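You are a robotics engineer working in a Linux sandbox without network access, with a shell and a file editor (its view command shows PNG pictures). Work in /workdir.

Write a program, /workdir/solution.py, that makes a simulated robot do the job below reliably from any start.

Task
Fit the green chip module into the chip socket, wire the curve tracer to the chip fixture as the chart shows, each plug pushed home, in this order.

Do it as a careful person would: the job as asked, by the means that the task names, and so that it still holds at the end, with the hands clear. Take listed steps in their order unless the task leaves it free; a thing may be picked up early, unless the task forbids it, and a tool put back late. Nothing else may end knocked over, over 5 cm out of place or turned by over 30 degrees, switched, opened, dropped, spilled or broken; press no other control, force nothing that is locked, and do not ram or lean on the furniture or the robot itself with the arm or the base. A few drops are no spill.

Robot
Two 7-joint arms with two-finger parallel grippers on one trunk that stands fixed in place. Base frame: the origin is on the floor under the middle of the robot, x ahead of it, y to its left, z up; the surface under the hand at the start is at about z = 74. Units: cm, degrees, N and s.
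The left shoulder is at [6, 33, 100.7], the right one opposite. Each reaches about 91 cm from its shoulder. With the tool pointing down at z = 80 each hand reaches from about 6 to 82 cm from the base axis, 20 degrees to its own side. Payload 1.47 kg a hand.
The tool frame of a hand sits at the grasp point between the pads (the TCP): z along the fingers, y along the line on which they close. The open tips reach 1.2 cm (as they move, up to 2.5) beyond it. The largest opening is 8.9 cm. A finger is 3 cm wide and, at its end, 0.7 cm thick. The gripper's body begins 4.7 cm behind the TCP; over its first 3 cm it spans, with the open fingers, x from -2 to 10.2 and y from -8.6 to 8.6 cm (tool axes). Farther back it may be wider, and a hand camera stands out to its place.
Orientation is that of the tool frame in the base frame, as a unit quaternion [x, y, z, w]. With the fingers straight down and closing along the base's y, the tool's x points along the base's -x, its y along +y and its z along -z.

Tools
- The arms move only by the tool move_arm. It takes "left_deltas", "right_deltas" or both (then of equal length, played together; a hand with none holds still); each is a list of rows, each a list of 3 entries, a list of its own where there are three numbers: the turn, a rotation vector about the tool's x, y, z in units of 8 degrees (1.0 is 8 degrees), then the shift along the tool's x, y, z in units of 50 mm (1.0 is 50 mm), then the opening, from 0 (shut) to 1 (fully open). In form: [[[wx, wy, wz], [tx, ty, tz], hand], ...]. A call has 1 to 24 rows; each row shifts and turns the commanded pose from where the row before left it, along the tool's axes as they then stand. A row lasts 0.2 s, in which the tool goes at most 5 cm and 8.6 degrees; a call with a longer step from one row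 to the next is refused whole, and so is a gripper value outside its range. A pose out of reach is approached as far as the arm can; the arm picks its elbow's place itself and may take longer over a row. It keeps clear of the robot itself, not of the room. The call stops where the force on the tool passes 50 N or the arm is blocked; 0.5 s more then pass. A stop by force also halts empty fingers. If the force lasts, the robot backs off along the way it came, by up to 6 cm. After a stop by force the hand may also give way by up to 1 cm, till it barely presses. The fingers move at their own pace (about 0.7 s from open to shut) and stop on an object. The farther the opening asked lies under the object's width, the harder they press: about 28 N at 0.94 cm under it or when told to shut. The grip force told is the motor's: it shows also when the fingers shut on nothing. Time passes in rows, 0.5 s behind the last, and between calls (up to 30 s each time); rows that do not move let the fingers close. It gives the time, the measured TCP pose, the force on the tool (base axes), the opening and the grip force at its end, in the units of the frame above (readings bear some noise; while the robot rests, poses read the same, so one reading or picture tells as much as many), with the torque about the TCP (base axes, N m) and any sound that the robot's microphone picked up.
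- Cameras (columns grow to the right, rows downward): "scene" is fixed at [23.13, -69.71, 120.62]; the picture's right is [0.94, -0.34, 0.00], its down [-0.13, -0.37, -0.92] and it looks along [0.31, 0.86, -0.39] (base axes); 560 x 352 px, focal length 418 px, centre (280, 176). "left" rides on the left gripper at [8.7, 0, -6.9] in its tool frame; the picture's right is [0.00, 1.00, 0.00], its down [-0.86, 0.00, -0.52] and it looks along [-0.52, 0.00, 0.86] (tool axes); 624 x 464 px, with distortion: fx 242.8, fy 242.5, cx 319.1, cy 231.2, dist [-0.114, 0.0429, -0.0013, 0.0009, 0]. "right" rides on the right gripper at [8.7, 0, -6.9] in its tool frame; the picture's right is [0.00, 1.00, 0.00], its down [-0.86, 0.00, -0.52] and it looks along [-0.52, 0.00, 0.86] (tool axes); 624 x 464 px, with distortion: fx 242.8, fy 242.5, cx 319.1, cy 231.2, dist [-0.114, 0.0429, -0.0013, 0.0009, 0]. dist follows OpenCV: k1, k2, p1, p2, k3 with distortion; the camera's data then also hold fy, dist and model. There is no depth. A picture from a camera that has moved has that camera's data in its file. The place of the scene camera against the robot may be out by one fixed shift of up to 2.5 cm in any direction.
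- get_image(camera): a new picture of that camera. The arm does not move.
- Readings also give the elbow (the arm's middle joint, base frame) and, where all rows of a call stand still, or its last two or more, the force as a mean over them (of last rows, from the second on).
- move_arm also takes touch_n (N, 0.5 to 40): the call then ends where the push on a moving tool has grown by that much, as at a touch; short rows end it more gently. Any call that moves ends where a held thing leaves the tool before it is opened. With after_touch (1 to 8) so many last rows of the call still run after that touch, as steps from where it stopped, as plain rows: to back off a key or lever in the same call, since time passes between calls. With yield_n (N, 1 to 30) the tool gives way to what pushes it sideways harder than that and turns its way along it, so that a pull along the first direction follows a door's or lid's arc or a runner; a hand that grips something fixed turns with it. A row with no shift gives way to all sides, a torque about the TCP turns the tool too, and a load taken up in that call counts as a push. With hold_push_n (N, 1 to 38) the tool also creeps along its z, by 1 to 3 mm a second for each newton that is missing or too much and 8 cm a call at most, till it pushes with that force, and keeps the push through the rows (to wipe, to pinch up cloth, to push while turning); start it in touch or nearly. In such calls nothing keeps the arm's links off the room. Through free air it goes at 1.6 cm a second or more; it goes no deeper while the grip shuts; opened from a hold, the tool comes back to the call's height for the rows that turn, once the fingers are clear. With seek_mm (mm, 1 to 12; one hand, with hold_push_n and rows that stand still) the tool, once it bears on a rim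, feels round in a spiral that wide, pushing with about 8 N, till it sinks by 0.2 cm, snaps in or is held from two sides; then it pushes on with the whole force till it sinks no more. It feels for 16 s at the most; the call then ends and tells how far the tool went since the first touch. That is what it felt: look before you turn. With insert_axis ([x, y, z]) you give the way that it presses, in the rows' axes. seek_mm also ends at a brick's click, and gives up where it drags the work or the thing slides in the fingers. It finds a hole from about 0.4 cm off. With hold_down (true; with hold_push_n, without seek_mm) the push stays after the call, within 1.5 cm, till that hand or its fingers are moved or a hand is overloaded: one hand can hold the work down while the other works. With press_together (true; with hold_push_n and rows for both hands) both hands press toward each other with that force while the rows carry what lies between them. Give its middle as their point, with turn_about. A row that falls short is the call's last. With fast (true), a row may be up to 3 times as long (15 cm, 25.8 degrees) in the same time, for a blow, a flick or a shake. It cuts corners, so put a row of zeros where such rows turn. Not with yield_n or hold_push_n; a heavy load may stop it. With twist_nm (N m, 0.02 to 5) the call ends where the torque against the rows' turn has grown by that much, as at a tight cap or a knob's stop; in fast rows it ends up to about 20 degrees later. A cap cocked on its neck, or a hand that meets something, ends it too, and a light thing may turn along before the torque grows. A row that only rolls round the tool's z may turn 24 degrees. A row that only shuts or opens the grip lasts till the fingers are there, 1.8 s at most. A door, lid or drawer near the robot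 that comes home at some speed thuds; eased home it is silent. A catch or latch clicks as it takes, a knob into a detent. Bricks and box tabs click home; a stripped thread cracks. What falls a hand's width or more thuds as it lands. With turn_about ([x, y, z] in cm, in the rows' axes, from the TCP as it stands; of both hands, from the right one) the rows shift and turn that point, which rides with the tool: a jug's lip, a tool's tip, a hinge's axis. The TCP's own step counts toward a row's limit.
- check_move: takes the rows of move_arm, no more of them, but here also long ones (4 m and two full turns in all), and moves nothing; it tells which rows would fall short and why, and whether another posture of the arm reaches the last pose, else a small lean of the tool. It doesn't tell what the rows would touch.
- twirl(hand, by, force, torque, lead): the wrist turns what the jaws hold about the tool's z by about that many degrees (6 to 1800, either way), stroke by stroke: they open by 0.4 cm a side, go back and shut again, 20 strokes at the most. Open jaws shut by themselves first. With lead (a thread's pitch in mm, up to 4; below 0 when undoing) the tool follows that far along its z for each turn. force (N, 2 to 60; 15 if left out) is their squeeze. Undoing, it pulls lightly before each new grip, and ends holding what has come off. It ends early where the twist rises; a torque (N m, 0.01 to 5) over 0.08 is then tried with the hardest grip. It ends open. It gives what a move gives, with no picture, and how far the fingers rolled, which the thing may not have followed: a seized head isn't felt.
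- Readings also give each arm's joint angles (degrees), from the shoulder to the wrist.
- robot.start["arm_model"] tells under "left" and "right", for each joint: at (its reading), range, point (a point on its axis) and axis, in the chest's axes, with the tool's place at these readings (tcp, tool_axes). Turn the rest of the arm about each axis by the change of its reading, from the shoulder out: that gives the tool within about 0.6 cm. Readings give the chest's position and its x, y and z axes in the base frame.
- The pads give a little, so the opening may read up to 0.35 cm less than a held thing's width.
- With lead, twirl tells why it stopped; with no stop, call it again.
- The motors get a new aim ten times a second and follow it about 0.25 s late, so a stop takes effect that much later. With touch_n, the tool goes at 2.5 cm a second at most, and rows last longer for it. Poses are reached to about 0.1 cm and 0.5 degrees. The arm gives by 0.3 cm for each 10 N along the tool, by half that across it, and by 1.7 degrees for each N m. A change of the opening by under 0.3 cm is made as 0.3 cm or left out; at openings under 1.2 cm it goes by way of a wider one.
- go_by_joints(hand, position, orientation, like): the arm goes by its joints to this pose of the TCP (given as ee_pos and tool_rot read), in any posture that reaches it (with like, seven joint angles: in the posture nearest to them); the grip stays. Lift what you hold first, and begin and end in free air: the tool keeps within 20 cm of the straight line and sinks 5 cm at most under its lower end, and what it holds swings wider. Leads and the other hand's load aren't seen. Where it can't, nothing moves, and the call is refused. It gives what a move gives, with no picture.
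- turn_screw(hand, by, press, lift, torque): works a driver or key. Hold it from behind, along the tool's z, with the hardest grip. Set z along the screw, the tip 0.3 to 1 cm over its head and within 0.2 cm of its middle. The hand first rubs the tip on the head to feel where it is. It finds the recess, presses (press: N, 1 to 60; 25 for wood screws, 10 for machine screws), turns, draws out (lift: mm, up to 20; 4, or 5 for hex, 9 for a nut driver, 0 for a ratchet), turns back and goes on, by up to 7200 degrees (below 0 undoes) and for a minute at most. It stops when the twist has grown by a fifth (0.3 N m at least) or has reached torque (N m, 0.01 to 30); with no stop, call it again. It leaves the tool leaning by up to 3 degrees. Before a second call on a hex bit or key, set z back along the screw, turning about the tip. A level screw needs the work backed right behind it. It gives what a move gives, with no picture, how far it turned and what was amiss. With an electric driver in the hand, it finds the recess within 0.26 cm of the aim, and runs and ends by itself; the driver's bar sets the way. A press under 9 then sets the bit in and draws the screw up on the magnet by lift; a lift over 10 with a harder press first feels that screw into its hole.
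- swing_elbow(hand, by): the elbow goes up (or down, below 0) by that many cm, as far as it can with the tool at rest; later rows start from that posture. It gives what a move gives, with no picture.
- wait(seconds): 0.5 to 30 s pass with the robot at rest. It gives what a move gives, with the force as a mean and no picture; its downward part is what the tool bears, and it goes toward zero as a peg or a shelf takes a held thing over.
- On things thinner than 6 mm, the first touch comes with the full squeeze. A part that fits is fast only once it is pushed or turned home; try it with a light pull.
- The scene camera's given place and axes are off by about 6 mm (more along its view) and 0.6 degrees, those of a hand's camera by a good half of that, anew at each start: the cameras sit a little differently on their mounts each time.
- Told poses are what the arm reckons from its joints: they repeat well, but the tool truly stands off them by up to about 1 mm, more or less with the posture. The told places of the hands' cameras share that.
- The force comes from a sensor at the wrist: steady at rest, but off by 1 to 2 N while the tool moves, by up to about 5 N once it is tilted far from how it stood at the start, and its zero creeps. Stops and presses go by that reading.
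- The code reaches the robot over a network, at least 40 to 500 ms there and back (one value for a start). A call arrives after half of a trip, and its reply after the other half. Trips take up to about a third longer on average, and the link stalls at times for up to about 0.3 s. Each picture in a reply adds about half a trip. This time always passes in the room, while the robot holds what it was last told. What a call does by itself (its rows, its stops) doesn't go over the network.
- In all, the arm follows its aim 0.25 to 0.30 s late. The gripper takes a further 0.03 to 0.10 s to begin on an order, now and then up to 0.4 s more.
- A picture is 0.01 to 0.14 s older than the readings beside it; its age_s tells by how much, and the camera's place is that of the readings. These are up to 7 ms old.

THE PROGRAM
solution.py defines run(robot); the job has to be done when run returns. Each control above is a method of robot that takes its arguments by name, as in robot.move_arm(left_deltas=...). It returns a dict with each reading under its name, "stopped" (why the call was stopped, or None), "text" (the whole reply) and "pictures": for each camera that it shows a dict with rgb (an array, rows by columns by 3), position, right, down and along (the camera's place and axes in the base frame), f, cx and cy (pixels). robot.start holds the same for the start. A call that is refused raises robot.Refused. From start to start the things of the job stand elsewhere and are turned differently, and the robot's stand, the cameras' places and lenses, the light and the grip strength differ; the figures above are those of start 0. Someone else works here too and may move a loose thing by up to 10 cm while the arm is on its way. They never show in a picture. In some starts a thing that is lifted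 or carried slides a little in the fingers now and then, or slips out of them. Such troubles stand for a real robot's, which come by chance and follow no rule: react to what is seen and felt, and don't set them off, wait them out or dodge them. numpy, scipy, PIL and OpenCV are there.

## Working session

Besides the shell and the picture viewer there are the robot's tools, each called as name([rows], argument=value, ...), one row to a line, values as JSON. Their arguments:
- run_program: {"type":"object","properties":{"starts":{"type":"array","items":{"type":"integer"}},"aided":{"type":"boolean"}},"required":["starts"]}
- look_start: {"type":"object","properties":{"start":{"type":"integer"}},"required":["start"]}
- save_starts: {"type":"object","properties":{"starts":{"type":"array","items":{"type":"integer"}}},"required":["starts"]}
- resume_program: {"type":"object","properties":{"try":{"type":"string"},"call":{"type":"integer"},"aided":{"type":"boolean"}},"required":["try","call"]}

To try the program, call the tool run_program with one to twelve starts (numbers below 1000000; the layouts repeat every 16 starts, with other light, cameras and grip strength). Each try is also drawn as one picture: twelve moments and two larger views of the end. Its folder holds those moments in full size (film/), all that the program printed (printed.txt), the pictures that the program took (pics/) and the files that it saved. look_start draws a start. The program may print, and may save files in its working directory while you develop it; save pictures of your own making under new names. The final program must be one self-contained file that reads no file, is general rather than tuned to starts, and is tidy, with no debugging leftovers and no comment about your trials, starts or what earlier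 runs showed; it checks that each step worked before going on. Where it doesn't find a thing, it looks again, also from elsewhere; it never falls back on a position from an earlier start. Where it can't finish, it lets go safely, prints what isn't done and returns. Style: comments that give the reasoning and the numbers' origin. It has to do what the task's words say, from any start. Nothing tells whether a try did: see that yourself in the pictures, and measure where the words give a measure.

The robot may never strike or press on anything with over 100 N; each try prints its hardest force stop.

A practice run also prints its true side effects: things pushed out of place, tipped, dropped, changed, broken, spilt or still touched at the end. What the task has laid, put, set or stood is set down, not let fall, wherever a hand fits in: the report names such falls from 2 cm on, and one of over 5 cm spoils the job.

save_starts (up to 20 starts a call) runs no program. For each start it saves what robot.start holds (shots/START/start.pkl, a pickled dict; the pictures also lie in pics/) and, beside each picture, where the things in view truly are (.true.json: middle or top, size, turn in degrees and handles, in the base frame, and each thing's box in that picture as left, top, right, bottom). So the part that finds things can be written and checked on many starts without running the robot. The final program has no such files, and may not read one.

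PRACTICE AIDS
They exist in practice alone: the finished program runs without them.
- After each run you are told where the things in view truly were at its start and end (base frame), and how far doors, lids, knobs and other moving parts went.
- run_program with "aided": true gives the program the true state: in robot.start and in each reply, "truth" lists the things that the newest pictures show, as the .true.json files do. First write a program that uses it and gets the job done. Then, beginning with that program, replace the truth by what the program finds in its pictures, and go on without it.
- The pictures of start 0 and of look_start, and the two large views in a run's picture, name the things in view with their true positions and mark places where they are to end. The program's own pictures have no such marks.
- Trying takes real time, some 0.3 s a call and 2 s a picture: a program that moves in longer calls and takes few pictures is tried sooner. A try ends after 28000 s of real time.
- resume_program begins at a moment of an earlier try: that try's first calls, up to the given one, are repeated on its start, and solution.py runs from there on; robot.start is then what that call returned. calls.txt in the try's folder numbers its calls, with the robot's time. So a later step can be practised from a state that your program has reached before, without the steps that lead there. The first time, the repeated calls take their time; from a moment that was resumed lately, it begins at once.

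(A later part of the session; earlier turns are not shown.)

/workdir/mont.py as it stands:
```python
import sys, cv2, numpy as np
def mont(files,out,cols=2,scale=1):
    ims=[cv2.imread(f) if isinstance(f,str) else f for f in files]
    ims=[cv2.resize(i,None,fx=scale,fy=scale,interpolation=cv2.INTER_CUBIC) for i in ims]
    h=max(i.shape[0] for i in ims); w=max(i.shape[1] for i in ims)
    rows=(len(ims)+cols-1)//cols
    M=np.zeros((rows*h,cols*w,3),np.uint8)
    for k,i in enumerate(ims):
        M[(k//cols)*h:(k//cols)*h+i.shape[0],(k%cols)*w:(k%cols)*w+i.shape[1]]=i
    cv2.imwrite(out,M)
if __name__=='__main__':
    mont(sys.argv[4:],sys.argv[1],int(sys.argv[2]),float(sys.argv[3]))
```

```bash
cd /workdir; sed -n 351,700p src/50_job.py
```

```text
        def awkward(yaw):  # headings near the last joint's end stop, or a long way round
            turned = wrap(hand.side * yaw, -50)
            return 10.0 * (not -12 < turned < 285) + 0.3 * (turned > 200)

        for opening in (2.2, 1.8):
            edge = opening / 2 + 0.75
            if covered(anything, block(-2.2, 1.4, -edge, edge)) < 0.01:
                position = at_height(pose, AXIS + 2.05) - GRIP_BACK * heading(pose[2])
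                yield Grasp(2.2 - opening + awkward(pose[2]), position, (pose[2], 0, 0), opening, True)
            for back in (GRIP_BACK, -0.3, 1.4, -1.2, 2.0, -2.0):
                pads = block(-back - 1.6, -back + 1.6, -edge, edge)
                cords = covered(anything, pads)
                across = covered(anything, block(-back - 1.6, -back + 1.6, -0.5, 0.5))
                mess = 2 * cords + 25 * across + 40 * covered(thick, pads)
                for roll in (0, 6, -6, 12, -12):
                    # The lower tip stays just off the table, or off the cords that lie under it.
                    room = BARREL / 2 - (0.35 if cords > 0.01 else 0.1)
                    depth = room - (opening / 2 + 0.7) * abs(np.sin(np.radians(roll)))
                    for yaw in (pose[2], pose[2] + 180):
                        axes = tool(yaw, 0, roll)
                        position = (at_height(pose, AXIS) - back * heading(pose[2])
                                    - (finger_reach(opening) - max(depth, 0.15)) * axes[:, 2])
                        cost = (1.2 + mess + awkward(yaw) + 0.2 * abs(back - GRIP_BACK) + abs(roll) / 30
                                + 5 * max(0.15 - depth, 0) + 0.3 * (yaw != pose[2]) + 0.5 * (2.2 - opening))
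                        yield Grasp(cost, position, (yaw, 0, roll), opening, False, back)
        for count, spot in enumerate(follow_cord(top, colour, pose)[2:14], 5):
            anything, _ = self.clutter(top, colour, spot)
            if covered(anything, block(-1.8, 1.8, -1.7, 1.7), spot) < 0.01:
                position = at_height(spot, TABLE + 0.03 + finger_reach(1.8))
                for yaw in (spot[2], spot[2] + 180):
                    yield Grasp(2.6 + count / 20 + awkward(yaw), position, (yaw, 0, 0), 1.8, False, count)

    def loose_plugs(self, top, colour, hand):
        """The plugs of a colour that are this hand's to fit, the outermost first."""
        plugs = [pose for pose in find_plugs(top, colour)
                 if all(np.hypot(*(pose - old)[:2]) > 0.7 for old in self.phantoms)]
        if colour not in self.tracer.plugged.values():  # both ends are loose; they lie a cord apart
            plugs = [pose for pose in plugs if hand.side * (self.tracer.local(at_height(pose, 0))[1] + 17) > 0]
        return sorted(plugs, key=lambda pose: -hand.side * pose[1])

    def seek_plug(self, hand, colour):
        """A wide top view and the pose in it of the hand's plug of this colour."""
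        for view in self.search(hand):
            wide = self.table_view(view)
            for pose in self.loose_plugs(wide, colour, hand):
                return wide, pose
        raise Stuck(f"no loose {colour} plug was found")

    def pick_plug(self, hand, colour, pose, then=()):
        """Takes the plug by its barrel and returns the grasp. Where that can't be done it works the
        plug out of its corner, or tries to, and returns None. `then` are poses to be reached next."""
        hand.opening = 2.2
        yaw = pose[2] if -12 < wrap(hand.side * pose[2], -50) < 285 else pose[2] + 180
        above = at_height(pose, TRAVEL)
        self.limber(hand, (above, yaw), (at_height(pose, 76.6),), (above,), *then)
        top = self.hover(hand, pose, yaw, AXIS, 0)
        near = [p for p in find_plugs(top, colour) if np.hypot(*(p - pose)[:2]) < 2.5]
        note(colour, "wide", pose, "near", near)
        if not near:
            self.phantoms.append(pose)
            return None
        pose = near[0]
        grasp = self.choose(self.plug_grasps(hand, top, colour, pose))
        note("grasp", None if grasp is None else vars(grasp))
        point = at_height(pose, AXIS)
        cramped = min(box.distance(point) for box in self.boxes) < 5.5
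        if grasp is None or (cramped and grasp.cost > 2.6):
            points = [point - s * heading(pose[2]) for s in (0, 1.5, -1.5)]
            points += [at_height(spot, AXIS) for spot in follow_cord(top, colour, pose)[1:8]]
            if self.rake(hand, points) or grasp is None:
                return None
        if grasp.along > 3:
            # Drawn on by its cord, the plug slides to the free place where the cord was taken.
            if self.take(hand, grasp, (0, 0.6)):
                behind = grasp.position - point
                behind *= np.array([1, 1, 0]) * (grasp.along + 1) / np.hypot(*behind[:2])
                hand.shift(1.5 * UP, touch=TUG)
                while self.clearance(hand.position + behind, grasp.angles, 1.8) < 1 and behind @ behind < 900:
                    behind -= heading(self.fixture.yaw)
                hand.shift(behind, touch=TUG)
                hand.shift(-1.2 * UP, touch=3)
                hand.grip(1.8)
            return None
        grasp.twist = grasp.angles[0] - pose[2]
        return grasp if self.take(hand, grasp, (1.0, 1.35)) else None

    def lay_plug(self, hand, grasp, wide, colour, beyond):
        """Lays the held plug on a free place from where it can be taken squarely."""
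        anchors = [box.jack(i) for box in self.boxes for i, c in box.plugged.items() if c == colour]
        spot = self.free_spot(wide, grasp.position, hand, beyond, *anchors[:1])
        note("lay", colour, self.box_at(hand).local(at_height(spot, 74)), "beyond", beyond)
        return self.set_down(hand, grasp, at_height(spot, 0) - grasp.along * heading(spot[2]),
                             spot[2] + grasp.twist, 0, 0)

    def free_lead(self, hand, colour):
        """Draws the end of a lead that lies beside a box forward, out from under the box."""
        box = self.box_at(hand)
        for _ in range(4):
            wide, pose = self.seek_plug(hand, colour)
            grasp = self.pick_plug(hand, colour, pose)
            if grasp is None:
                continue
            goal = box.point(-11, hand.side * max(hand.side * box.local(grasp.position)[1], 22), 0)
            goal = at_height(goal, grasp.position[2] + 2)
            hand.shift(2 * UP, touch=TUG)
            for _ in range(3):
                if hand.shift(goal - hand.position, speed=0.4, touch=3):
                    break
                note("pinned", hand.force)
                hand.shift(1.2 * heading(box.yaw))
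                with self.tipped(box):
                    hand.shift(goal - hand.position, speed=0.4, touch=TUG)
                    note("drawn", hand.force, hand.position - goal)
            self.set_down(hand, grasp, hand.position, hand.angles[0], 0, 0)
            relocate_box(self.lookout(hand), box)
            return

    def free_leads(self):
        """A lead with a plug behind the line of the faces may run under a box, which pins it."""
        hand, box = self.right, self.fixture
        wide = self.table_view(self.lookout(hand, (3, -17)))
        for colour in COLOURS:
            if any(box.local(at_height(pose, 0))[0] > 0 for pose in self.loose_plugs(wide, colour, hand)):
                self.free_lead(hand, colour)

    @contextmanager
    def tipped(self, box):
        """Meanwhile the other hand tips the box back onto its rear feet, by about 8 degrees."""
        hand, ahead = self.other(self.hand_at(box)), heading(box.yaw)
        start = box.point(-3.0, 4 * hand.side, box.height + 0.4)  # the fingertips 1.8 below the edge
        hand.opening = 0
        self.limber(hand, (at_height(start, TRAVEL), box.yaw), (start,), (start + 3 * ahead,))
        self.travel(hand, start, box.yaw, alone=False)
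        hand.shift(2.2 * ahead, speed=0.2, touch=2)
        # The top edge swings back and up. Going a little steeper, the fingers' friction helps to lift.
        swing = 1.1 * ahead + 1.4 * UP
        hand.shift(swing, speed=0.25, touch=20)
        note("tipped", box.local(hand.position), hand.force)
        try:
            yield
        finally:
            hand.shift(-swing, speed=0.2)
            hand.shift(-1.5 * ahead)
            self.travel(hand, self.lookout_place(hand), 0, alone=False)

    def brace(self, box, index):
        """The other hand holds the box down, from the rear of its top and leaning away.

        Farther than 11 cm from the jack's line, the box would only swing round the fingertips.
        """
        hand = self.other(self.hand_at(box))
        across = hand.side * min(hand.side * box.offsets[index] + 11, box.length / 2 - 1.3)
        angles = (box.yaw, 0, -38 * hand.side)
        place = box.point(box.depth - 2.2, across, box.height + 1.5) - tool(*angles)[:, 2] * finger_reach(0)
        hand.opening = 0
        if (self.limber(hand, (place + 6 * UP, *angles), (place - 2 * UP,))
                and self.travel(hand, place + 5 * UP, *angles, alone=False)):
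            hand.shift(place - hand.position)
            hand.shift(-2 * UP, speed=0.3, touch=4)
            hand.press(-UP, 32)
        note("braced", box.local(hand.position), hand.force)

    def shade_limit(self, box, index, pose):
        """How far outward a cord will hang once the plug at this pose has been taken to this jack.
        Carried inward, a cord doubles back about half way."""
        side = self.hand_at(box).side
        jack, plug = side * box.offsets[index], side * box.local(at_height(pose, 0))[1]
        return max(jack, (jack + plug) / 2) + 4.5

    def in_the_way(self, box, index, colour, plugs):
        """The colours of those loose plugs that the cord of this one would come to hang over."""
        if colour not in plugs:
            return []
        limit = self.shade_limit(box, index, plugs[colour])
        return [other for other, pose in plugs.items()
                if other != colour and self.shaded(self.hand_at(box), at_height(pose, 0), limit)]

    def survey(self, box):
        """A wide top view and the poses of the plugs, by colour, that are still to go into a box."""
        hand = self.hand_at(box)
        wide = self.table_view(self.lookout(hand))
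        return wide, {colour: pose for colour in COLOURS if colour not in box.plugged.values()
                      for pose in self.loose_plugs(wide, colour, hand)[:1]}

    def wire_box(self, box, jacks, in_order):
        """Fills the jacks, {colour: index}, after moving aside the plugs that cords would cover."""
        hand, moves, given_up = self.hand_at(box), 0, []
        while todo := [c for c, index in jacks.items() if index not in box.plugged and c not in given_up]:
            wide, plugs = self.survey(box)
            covered = {colour: self.in_the_way(box, jacks[colour], colour, plugs) for colour in todo}
            colour = todo[0] if in_order else min(todo, key=lambda c: len(covered[c]) + 9 * (c not in plugs))
            note("next", colour, covered)
            if covered[colour] and moves < 4:
                moves, other = moves + 1, covered[colour][0]
                before = todo[:todo.index(other)] if in_order and other in todo else [colour]
                beyond = max(self.shade_limit(box, jacks[c], plugs[c]) for c in before if c in plugs)
                grasp = self.pick_plug(hand, other, plugs[other])
                if grasp is not None:
                    self.lay_plug(hand, grasp, wide, other, beyond)
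                continue
            try:
                self.connect(box, jacks[colour], colour)
            except Stuck as trouble:
                print("Trouble:", trouble)
                given_up.append(colour)
            moves, self.phantoms, self.failed = 0, [], []

    def jack_angles(self, hand, box, index):
        """The hand is upright at a jack. Near the end of the arm's reach, which is 73 cm from the
        shoulder at that height, it leans toward the shoulder, round the plug's axis."""
        shoulder = np.array([6.0, 33.0 * hand.side])
        stretch = np.linalg.norm(box.jack(index)[:2] - shoulder)
        crowded = hand.side * box.offsets[index] < -4  # the bracing hand would be close
        return box.yaw, 0, -hand.side * np.clip(3 * (stretch - 70), 10 * crowded, 20)

    def sighting(self, hand, box, index, aside=5):
        """Where the hand looks at a jack from: a little aside, so that the fingers don't hide it."""
        return box.point(-7.5, box.offsets[index] + aside * hand.side, 12.5)

    def connect(self, box, index, colour):
        """Puts a plug of this colour into a jack."""
        hand, tugs = self.hand_at(box), 0
        for _ in range(12):
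            wide, pose = self.seek_plug(hand, colour)
            angles = self.jack_angles(hand, box, index)
            home = box.jack(index) + tool(*angles) @ [1.0, 0, -2.05]
            grasp = self.pick_plug(hand, colour, pose, [(self.sighting(hand, box, index), box.yaw),
                                                        (home - 5 * heading(box.yaw), *angles), (home,)])
            if grasp is None:
                continue
            if grasp.square:
                self.make_way(hand, box.jack(index))
                sighting = self.sighting(hand, box, index)
                if not hand.move((at_height(hand.position, sighting[2]),), (sighting, box.yaw), touch=TUG):
                    tugs += hand.width > 0.8
                    note("carry stopped", hand.force, hand.width)
                elif self.insert(hand, grasp, box, index):
                    box.plugged[index] = colour
                    if self.inspect(box, index):
                        return
                    continue
            if hand.width > 0.8:
                beyond = max([hand.side * box.offsets[i] + 4.5 for i in box.plugged], default=-np.inf)
                self.lay_plug(hand, grasp, wide, colour, beyond)
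            if tugs == 2:
                tugs = 0
                self.free_lead(self.right, colour)
        raise Stuck(f"the {colour} plug would not go into the {box.name}")

    def insert(self, hand, grasp, box, index):
        """Brings the held plug from the sighting place into its jack. True if it snapped home."""
        tip = np.array([-GRIP_BACK - PIN_TIP, 0, grasp.position[2] - AXIS])

        def to(depth):
            """The shift that brings the pin's tip on the jack's axis, this far past the panel."""
            return box.jack(index) + depth * heading(box.yaw) - hand.position - hand.axes @ tip

        def depth():
            return -to(0) @ heading(box.yaw)

        # The box may have been nudged since it was last seen.
        before = box.pose.copy()
        found = relocate_box(hand.look(), box)
        if not found and hand.move((self.sighting(hand, box, index, -4),), touch=TUG):
            found = relocate_box(hand.look(), box)
        note("sighted", found, box.pose - before)
        if not 1.0 < hand.width < 1.35:
            return False
        ahead, angles = heading(box.yaw), self.jack_angles(hand, box, index)
        ready = box.jack(index) - 2.4 * ahead - tool(*angles) @ tip
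        if not hand.move((ready + 4 * UP, *angles), (ready,), speed=2):
            return False
        # Short steps, all forward, take up the joints' play and leave the aim within a millimetre.
        for stand_off in (-1.4, -0.6):
            hand.shift(to(stand_off))
        note("aim error", to(depth()))
        hand.shift(to(0.55), speed=0.2, touch=4)
        note("touch at %.2f" % depth(), to(depth()), hand.force)
        if depth() < 0.35:
            hand.hold(4, hold_push_n=8, seek_mm=5, insert_axis=[-1, 0, 0])
            note("seek to %.2f" % depth(), to(depth()))
        home, braced, step = hand.heard("snap"), False, 0.6
        # Deeper than the pin is long without a snap, the box is sliding away.
        deepest, hardest = PIN + 0.15, 26
        while not home and depth() > 0.3:
            if depth() > deepest or -hand.force @ ahead > hardest:
                if braced:
                    break
                note("sliding", depth(), hand.force)
                self.brace(box, index)
                braced, deepest, hardest = True, depth() + 1.0, 42
            if not hand.shift(step * ahead, speed=0.13):
                break
            home, step = hand.heard("snap"), 0.25
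        note("home", home, "depth %.2f force %.1f" % (depth(), -hand.force @ ahead), to(depth()))
        hand.shift(min(hand.force @ ahead, 0) / STIFFNESS * ahead)
        if not home:
            # A plug that went home unheard resists being drawn back.
            home = not hand.shift(-(depth() + 2.4) * ahead, speed=0.2, touch=9) and depth() > 1.0
            hand.shift(home * (hand.force @ ahead) / STIFFNESS * ahead)
        if home:
            hand.grip(2.2)
        if braced:
            helper = self.other(hand)
            helper.shift(6 * UP)
            self.travel(helper, self.lookout_place(helper), 0, alone=False)
        return home

    def inspect(self, box, index):
        """Looks at a plug in its jack. If it is not there, the jack counts as free again."""
        hand = self.hand_at(box)
        for aside in (4, -4):
            self.travel(hand, self.sighting(hand, box, index, aside) + [1.5, 0, 0.5], box.yaw)
            view, before = hand.look(), box.pose.copy()
            relocate_box(view, box)
            out = plug_in_jack(view, box, index, box.plugged[index])
            note("inspect", box.name, index, out, box.pose - before)
            if out is not None:
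                return True
        del box.plugged[index]
        return False

    def wire(self):
        """The tracer's ends come first: that gives each lead the slack to lay its other end aside.
        The connections are then completed in the order of the chart."""
        self.free_leads()
        self.wire_box(self.tracer, {c: COLOURS.index(c) for c in COLOURS[::-1]}, in_order=False)
        self.wire_box(self.fixture, dict(self.wiring), in_order=True)
        for hand in self.hands:
            self.lookout(hand)


def run(robot):
    job = Job(robot)
    try:
        job.get_bearings()
        job.fit_chip()
        job.wire()
        print("Done.", job.tracer.plugged, job.fixture.plugged)
    except Stuck as trouble:
        print("Not finished:", trouble)
```

```bash
cd /workdir; cat dev/hook.py; cat dev/strip_notes.py; cat lg; cat pv; cat dev/t_end.py; ls dev runs; cat dev/data.py
```

```text
# ======================================================================== DEV ONLY
import builtins as _b, pickle as _pk, time as _tm, traceback as _tb, inspect as _ins
_log = open("log.txt", "w")
np.set_printoptions(precision=2, suppress=True, linewidth=200)
def note(*a): _b.print("  #", *a, file=_log, flush=True)
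def print(*a): _b.print("PRINT", *a, file=_log, flush=True); _b.print(*a)
class _Proxy:
    def __init__(s, r): s._r = r; s.start = r.start; s.Refused = r.Refused; s.n = 0; s.k = 0; s.truth = r.start.get("truth"); s.t0 = _tm.time()
    def _who(s):
        return "/".join(f.function for f in _ins.stack(0)[2:9] if f.function not in ("play", "move", "call", "run", "_real_run", "<module>", "_run_code", "_run_module_as_main", "wire", "wire_box", "hold", "shift", "look"))[:46]
    def __getattr__(s, name):
        def call(**kw):
            s.k += 1
            try: r = getattr(s._r, name)(**kw)
            except s.Refused as e:
                note("REFUSED", name, e); raise
            if name == "get_image":
                s.n += 1; s.truth = r.get("truth"); cam = kw["camera"]; p = dict(r["pictures"][cam])
                p["png"] = cv2.imencode(".png", p.pop("rgb")[..., ::-1])[1]
                job = globals().get("_job")
                st = None if job is None else dict(boxes=[(b.pose, dict(b.plugged)) for b in job.boxes], hands={h.name: (h.mount.copy(), h.width, h.position, h.axes, None if h.fingers is None else np.packbits(h.fingers)) for h in job.hands})
                _pk.dump(dict(pic=p, cam=cam, truth=s.truth, state=st), open(f"p{s.n:03d}.pkl", "wb"))
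                _b.print(f"{s.k} PIC {s.n} {cam} {s._who()}", file=_log, flush=True)
            elif name == "check_move":
                _b.print(s.k, "check", r["text"][:160].replace("\n", " "), file=_log, flush=True)
            else:
                h = kw.get("hand") or ("left" if "left_deltas" in kw else "right")
                o = {k: v for k, v in kw.items() if k not in ("left_deltas", "right_deltas", "hand", "like", "position", "orientation")}
                ex = [l for l in r["text"].split("\n") if l and not l.startswith(("left_", "right_", "chest", "time_s"))]
                ex = " | ".join(l[:150] for l in ex if "as much as was asked" not in l and "joints allow a turn" not in l)
                _b.print(s.k, f"[{r['time_s']:.0f}/{_tm.time()-s.t0:.0f}]", h[0].upper(), s._who(), len(kw.get(h + "_deltas", [])), o or "", r[h + "_ee_pos"], "F", r[h + "_contact_force"], "w", r[h + "_gripper_width"], "j", [round(r[h + "_joint angles"][i]) for i in (0, 1, 2, 6)], "STOP" if r["stopped"] else "", ex, file=_log, flush=True)
            return r
        return call
_init = Job.__init__
def _init2(self, robot):
    global _job
    _init(self, robot); _job = self
Job.__init__ = _init2
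_real_run = run
def run(robot):
    try: (globals().get("experiment") or _real_run)(_Proxy(robot))
    except Exception:
        _tb.print_exc(file=_log); _log.flush(); raise
import sys,re
sys.stdout.write(''.join(l for l in sys.stdin if not re.match(r'\s*note\(',l)))
#!/bin/bash
# lg run start from to
sed -E "s/(left|right) joints allow a turn about the tool's z of: \[[^]]*\]( \| )?//; s/np.float64//g; s/\/connect\/wire//; s/array//g" runs/$1_start$2/log.txt | sed -n "${3:-1},${4:-9999}p" | cut -c1-${W:-230}
#!/usr/bin/env python3
# pv run start n n n ... -> v/p.png (raw pictures)
import sys,pickle,cv2,numpy as np,os
run,s=int(sys.argv[1]),int(sys.argv[2]); ims=[]
for n in sys.argv[3:]:
    d=pickle.load(open(f'/workdir/runs/{run:03d}_start{s}/p{int(n):03d}.pkl','rb')); im=cv2.imdecode(d['pic']['png'],1)[:400]
    cv2.putText(im,n,(5,20),0,0.7,(255,0,255),2); ims.append(im)
c=int(os.environ.get('C',2 if len(ims)<5 else 3))
while len(ims)%c: ims.append(ims[0]*0)
cv2.imwrite('/workdir/v/p.png',np.vstack([np.hstack(ims[i:i+c]) for i in range(0,len(ims),c)]))
import sys,pickle,glob,numpy as np
np.set_printoptions(precision=2,suppress=True,linewidth=200)
from scipy.spatial.transform import Rotation as R
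def end_state(folder):
    F=sorted(glob.glob(folder+'/p*.pkl')); d=pickle.load(open(F[-1],'rb')); T=d['truth'] or []
    S=[t for t in T if t['name']=='chip socket']
    if not S: return 'no truth'
    S=S[0]; A=R.from_euler('z',(S['yaw']+45)%90-45,degrees=True).as_matrix(); fx={}; tr=[]
    for t in T:
        if t['name'].endswith('plug') and t['centre'][2]>77:
            l=(np.array(t['centre'])-S['top'])@A
            if l[1]<14: i=round(3.5-l[1]/3.3); fx[i+1]='%s %.2f %.2f'%(t['name'][:3],l[0]+3.8,l[1]-(3.5-i)*3.3)
            else: tr.append(t['centre'])
    tr=np.array(sorted(tr,key=lambda p:-p[1]))
    res=tr[:,0]-np.polyval(np.polyfit(tr[:,1],tr[:,0],1),tr[:,1]) if len(tr)>2 else None
    return dict(sorted(fx.items())),res
if __name__=='__main__':
    for d in sorted(glob.glob(f'/workdir/runs/{int(sys.argv[1]):03d}_*')):
        print(d.split('/')[-1],end_state(d))
dev:
base0.py
data.py
e_trap.py
geo.py
hook.py
kin.py
kin_test.py
m1.py
m2.py
prof.py
strip_notes.py
t_box.py
t_chip.py
t_chip3.py
t_col.py
t_dbg.py
t_end.py
t_glob.py
t_insp.py
t_layout.py
t_meas.py
t_near.py
t_things.py

runs:
002_start0
003_start0
004_start0
005_start0
006_start0
006_start11
006_start3
006_start4
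006_start6
006_start7
007_start10
007_start14
007_start3
008_start14
008_start3
009_start16
009_start17
009_start18
009_start19
009_start20
009_start21
009_start22
009_start23
010_start24
010_start25
010_start26
010_start27
010_start28
010_start29
010_start30
010_start31
011_start32
011_start36
012_start10
012_start14
012_start2
012_start3
013_start48
013_start49
013_start50
013_start51
013_start53
013_start55
013_start56
013_start57
013_start58
013_start60
013_start62
013_start63
import sys,glob,pickle,numpy as np,cv2,importlib.util,os
sys.path.insert(0,'/workdir')
from mont import mont
np.set_printoptions(precision=2,suppress=True,linewidth=200)
def load(parts='*'):
    ns={'__name__':'sol'}
    src=''.join(open(f).read() for f in sorted(glob.glob('/workdir/src/[0-8]*.py')))
    exec(compile(src,'/workdir/v/_all.py','exec'),ns); open('/workdir/v/_all.py','w').write(src)
    ns.pop('__name__'); return ns
RUNS={int(r.split('start')[1]):r for r in glob.glob('/workdir/runs/009_*')+glob.glob('/workdir/runs/010_*')}
def shot(s,name):
    f=glob.glob(f'{RUNS[s]}/snap_*_{name}.pkl')
    if not f: return None
    d=pickle.load(open(f[0],'rb')); return list(d['pictures'].values())[0],d['truth']
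def truth(s):
    T={}
    for f in sorted(glob.glob(f'{RUNS[s]}/snap_*.pkl')):
        for t in pickle.load(open(f,'rb'))['truth']:
            L=T.setdefault(t['name'],[]); c=np.array(t.get('centre',t.get('top')))
            if not any(np.linalg.norm(c-np.array(o.get('centre',o.get('top'))))<2 for o in L): L.append(t)
    return T
def u8(a): return np.clip(a*200,0,255).astype(np.uint8)[...,::-1].copy() if a.ndim==3 else cv2.cvtColor(np.clip(a*200,0,255).astype(np.uint8),cv2.COLOR_GRAY2BGR)
def scene(ns,s):
    tp,fp,mounts,masks=pickle.load(open('/workdir/v/cal.pkl','rb'))[s]
    tr,fx=ns['make_boxes'](); tr.pose=tp; fx.pose=fp
    def view(name):
        sh=shot(s,name)
        if sh is None: return None
        h='L' if 'L' in name else 'R'; v=ns['View'](sh[0],mounts[h]); v.clear=masks[h]; return v
    return tr,fx,view
def ticks(im,p,every=1):
    for a in np.arange(-60,61,every):
        c=int(round(a/p.step+p.half[0])); r=int(round(a/p.step+p.half[1])); n=10 if a%5==0 else 4
        if 0<=c<im.shape[1]: im[:n,c]=(255,0,255); im[::8,c]=(255,0,255) if a%5==0 else im[::8,c]
        if 0<=r<im.shape[0]: im[r,:n]=(255,0,255); im[r,::8]=(255,0,255) if a%5==0 else im[r,::8]
    return im
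def pic(ns,run,s,n):
    d=pickle.load(open(f'/workdir/runs/{run:03d}_start{s}/p{n:03d}.pkl','rb')); p=dict(d['pic']); p['rgb']=cv2.imdecode(p['png'],1)[...,::-1].copy()
    boxes=ns['make_boxes']()
    for b,(pose,pl) in zip(boxes,d['state']['boxes']): b.pose=pose; b.plugged=pl
    mount,width,pos,axes,fing=d['state']['hands'][d['cam']][:5]
    v=ns['View'](p,mount)
    if fing is not None:
        class H: pass
        h=H(); h.fingers=np.unpackbits(fing).reshape(p['rgb'].shape[:2]); h.width=width; ns['Hand'].mask(h,v)
    v.truth=d['truth']; v.tcp=pos; v.tool=axes; v.width=width
    return v,boxes
```

View /workdir/start0/pics/000_scene.png

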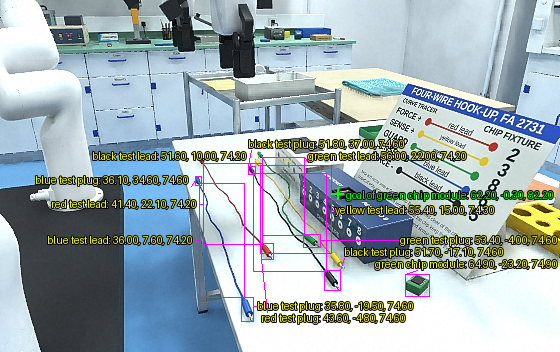

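```bash
cd /workdir; grep -n "insert\|# touch\|# home\|# seek\|# aim\|sliding\|braced" runs/013_start48/log.txt | sed -E "s/(left|right) joints allow.*//; s/\/connect//; s/np.float64//g" | cut -c1-200 | sed -n 1,75p
```

```text
74:61 PIC 18 left insert
76:62 [87/143] L insert 5  [54.08, 20.41, 80.03] F [0.0, 0.2, 0.4] w 1.22 j [125, -50, -108, -135]  
77:63 [88/147] L insert 1  [55.13, 20.52, 80.06] F [0.0, 0.2, -0.2] w 1.22 j [126, -50, -109, -136]  
78:64 [89/150] L insert 1  [55.98, 20.38, 80.06] F [0.0, 0.2, 0.0] w 1.22 j [128, -51, -110, -136]  
79:  # aim error [0.   0.06 0.02]
80:65 [91/155] L insert 6 {'touch_n': 4} [57.06, 20.41, 80.12] F [-3.3, -0.7, 1.3] w 1.22 j [129, -52, -110, -137]  
81:  # touch at 0.49 [ 0.    0.04 -0.03] [-3.3 -0.7  1.3]
82:66 [93/160] L insert 5  [57.56, 20.42, 80.11] F [-4.8, -0.1, 2.2] w 1.22 j [130, -53, -111, -138]  
83:67 [94/162] L insert 2  [57.73, 20.41, 80.14] F [-8.7, 1.1, 3.6] w 1.22 j [130, -53, -111, -138]  
84:68 [95/165] L insert 2  [57.95, 20.41, 80.13] F [-8.1, 0.2, 3.3] w 1.22 j [131, -53, -111, -138]  
85:69 [96/168] L insert 2  [58.2, 20.43, 80.13] F [-8.1, 0.5, 2.9] w 1.22 j [131, -54, -111, -138]  heard: snap
86:  # home True depth 1.63 force 8.1 [ 0.    0.02 -0.03]
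87:70 [97/170] L insert 1  [58.19, 20.44, 80.12] F [1.6, -2.2, -0.9] w 1.22 j [131, -53, -111, -138]  
88:71 [98/172] L grip/insert 1  [58.1, 20.5, 80.12] F [0.0, -0.1, 0.2] w 2.2 j [131, -53, -111, -138]  
107:85 PIC 23 left insert
109:86 [124/231] L insert 5  [54.18, 24.58, 80.24] F [-0.2, 0.1, 0.1] w 1.22 j [121, -44, -111, -144]  
110:87 [125/233] L insert 1  [55.26, 24.67, 80.15] F [0.0, 0.0, 0.1] w 1.19 j [123, -46, -112, -144]  
111:88 [126/236] L insert 1  [56.05, 24.77, 80.27] F [-0.4, 0.2, 0.0] w 1.19 j [124, -46, -112, -145]  
112:  # aim error [ 0.   -0.1  -0.06]
113:89 [128/242] L insert 6 {'touch_n': 4} [57.05, 24.63, 80.26] F [-3.6, -0.1, 1.8] w 1.19 j [126, -48, -113, -145]  
114:  # touch at 0.42 [-0.    0.05 -0.05] [-3.6 -0.1  1.8]
115:90 [130/246] L insert 5  [57.58, 24.62, 80.25] F [-5.3, -0.2, 1.6] w 1.19 j [127, -48, -114, -145]  
116:91 [131/249] L insert 2  [57.69, 24.65, 80.26] F [-9.4, 0.7, 3.6] w 1.19 j [127, -48, -114, -145]  
117:92 [132/253] L insert 2  [57.75, 24.65, 80.27] F [-13.2, 2.2, 6.5] w 1.19 j [127, -48, -114, -145]  
118:93 [133/256] L insert 2  [58.12, 24.6, 80.24] F [-11.6, 2.5, 6.3] w 1.19 j [128, -49, -114, -145]  heard: snap
119:  # home True depth 1.48 force 11.6 [-0.    0.07 -0.01]
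120:94 [134/258] L insert 1  [58.11, 24.61, 80.21] F [4.0, -1.7, -0.4] w 1.19 j [127, -49, -114, -145]  
121:95 [136/261] L grip/insert 1  [58.11, 24.62, 80.21] F [-0.2, -0.1, 0.6] w 2.2 j [127, -49, -114, -145]  
157:122 PIC 30 left insert
159:123 [178/354] L insert 5  [54.12, 32.61, 80.16] F [-0.1, 0.3, 0.2] w 1.22 j [118, -38, -114, -147]  
160:124 [179/358] L insert 1  [55.22, 32.75, 80.14] F [-0.2, 0.3, 0.1] w 1.22 j [120, -40, -115, -147]  
161:125 [180/361] L insert 1  [55.96, 32.69, 80.17] F [-0.2, 0.1, 0.2] w 1.22 j [121, -41, -115, -147]  
162:  # aim error [ 0.   -0.02 -0.01]
163:126 [182/369] L insert 6 {'touch_n': 4} [57.09, 32.64, 80.23] F [-2.3, 0.0, 1.1] w 1.22 j [123, -42, -116, -147]  
164:  # touch at 0.51 [-0.    0.04 -0.07] [-2.3  0.   1.1]
165:127 [184/375] L insert 5  [57.64, 32.65, 80.23] F [-4.7, 0.1, 1.6] w 1.19 j [124, -43, -117, -148]  
166:128 [185/379] L insert 2  [57.71, 32.65, 80.23] F [-8.4, 0.8, 3.3] w 1.19 j [124, -43, -117, -148]  
167:129 [186/382] L insert 2  [57.79, 32.64, 80.25] F [-12.7, 1.0, 5.3] w 1.19 j [124, -44, -117, -147]  
168:130 [187/385] L insert 2  [57.84, 32.64, 80.25] F [-15.8, 1.5, 6.6] w 1.19 j [125, -44, -117, -147]  
169:131 [188/389] L insert 2  [58.24, 32.65, 80.25] F [-14.2, 1.3, 5.6] w 1.19 j [125, -44, -117, -147]  heard: snap
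170:  # home True depth 1.64 force 14.2 [-0.    0.01 -0.05]
171:132 [189/391] L insert 1  [58.22, 32.66, 80.21] F [5.4, -0.6, -2.5] w 1.19 j [124, -44, -117, -147]  
172:133 [190/394] L grip/insert 1  [58.22, 32.65, 80.21] F [-0.1, 0.1, 0.5] w 2.2 j [124, -44, -117, -147]  
191:147 PIC 35 left insert
192:148 [220/475] L insert 3 {'touch_n': 6.0} [52.7, 24.46, 86.5] F [-0.2, 0.3, 0.2] w 1.22 j [118, -33, -102, -141]  
193:149 PIC 36 left insert
195:150 [222/482] L insert 5  [54.07, 28.4, 80.1] F [-0.2, 0.1, 0.1] w 1.19 j [123, -39, -113, -142]  
196:151 [223/487] L insert 1  [55.23, 28.55, 80.13] F [-0.1, 0.0, 0.1] w 1.19 j [124, -41, -114, -142]  
197:152 [223/490] L insert 1  [56.1, 28.51, 80.13] F [-0.1, 0.2, 0.4] w 1.19 j [126, -42, -115, -142]  
198:  # aim error [-0.   -0.03  0.  ]
199:153 [226/499] L insert 6 {'touch_n': 4} [56.97, 28.47, 80.2] F [-0.7, -0.1, 0.2] w 1.19 j [127, -43, -116, -142] STOP 
200:  # touch at 0.36 [ 0.    0.01 -0.07] [-0.7 -0.1  0.2]
201:154 [227/504] L insert 5  [57.39, 28.47, 80.2] F [-5.4, 0.8, 2.4] w 1.19 j [128, -44, -116, -143]  
202:155 [228/507] L insert 2  [57.51, 28.46, 80.21] F [-8.1, 1.3, 4.2] w 1.19 j [128, -44, -116, -143]  
203:156 [230/511] L insert 2  [57.57, 28.46, 80.22] F [-11.3, 1.6, 5.4] w 1.19 j [129, -44, -116, -143]  
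204:157 [230/514] L insert 2  [57.64, 28.48, 80.23] F [-15.3, 1.9, 7.1] w 1.19 j [129, -44, -116, -143]  
205:158 [232/516] L insert 2  [57.73, 28.46, 80.21] F [-19.0, 1.9, 8.2] w 1.19 j [129, -44, -116, -143]  
206:159 [233/520] L insert 2  [58.09, 28.45, 80.18] F [-15.7, 2.3, 6.8] w 1.19 j [130, -45, -117, -143]  heard: snap
207:  # home True depth 1.46 force 15.7 [ 0.    0.02 -0.  ]
208:160 [234/523] L insert 1  [58.07, 28.46, 80.15] F [2.3, -0.9, -1.3] w 1.19 j [129, -44, -116, -143]  
209:161 [235/525] L grip/insert 1  [58.01, 28.53, 80.16] F [-0.2, 0.3, 0.2] w 2.2 j [129, -44, -117, -143]  
228:175 PIC 41 left insert
229:176 [263/607] L insert 2 {'touch_n': 6.0} [52.71, 32.93, 86.5] F [0.1, 0.3, 0.4] w 1.19 j [106, -34, -100, -151]  
230:177 PIC 42 left insert
232:178 [266/618] L insert 5  [54.25, 36.91, 80.26] F [-0.1, 0.1, 0.4] w 1.19 j [112, -40, -112, -151]  
233:179 [267/620] L insert 1  [55.14, 36.89, 80.03] F [-0.3, 0.2, 0.3] w 1.19 j [114, -41, -114, -151]  
234:180 [268/624] L insert 1  [56.1, 36.87, 80.18] F [-0.3, 0.0, 0.1] w 1.19 j [116, -42, -114, -151]  
235:  # aim error [ 0.    0.   -0.06]
236:181 [269/631] L insert 6 {'touch_n': 4} [56.73, 36.86, 80.14] F [0.0, 0.2, 0.5] w 1.19 j [117, -43, -115, -151] STOP 
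237:  # touch at 0.12 [ 0.    0.01 -0.02] [0.  0.2 0.5]
238:182 [276/654] L insert 4 {'hold_push_n': 8, 'seek_mm': 5, 'insert_axis': [-1, 0, 0]} [58.09, 36.82, 80.26] F [-1.2, 0.6, 1.1] w 1.19 j [121, -45, -116, -151] STOP the left tool went since the firs
239:  # seek to 1.43 [-0.   -0.   -0.04]
240:  # home True depth 1.43 force 1.2 [-0.   -0.   -0.04]
241:183 [278/658] L insert 1  [58.08, 36.82, 80.25] F [3.4, 0.3, -1.0] w 1.19 j [121, -45, -116, -151]  
242:184 [279/661] L grip/insert 1  [57.97, 36.79, 80.2] F [-0.3, 0.1, 0.3] w 2.2 j [120, -45, -116, -151]  
```

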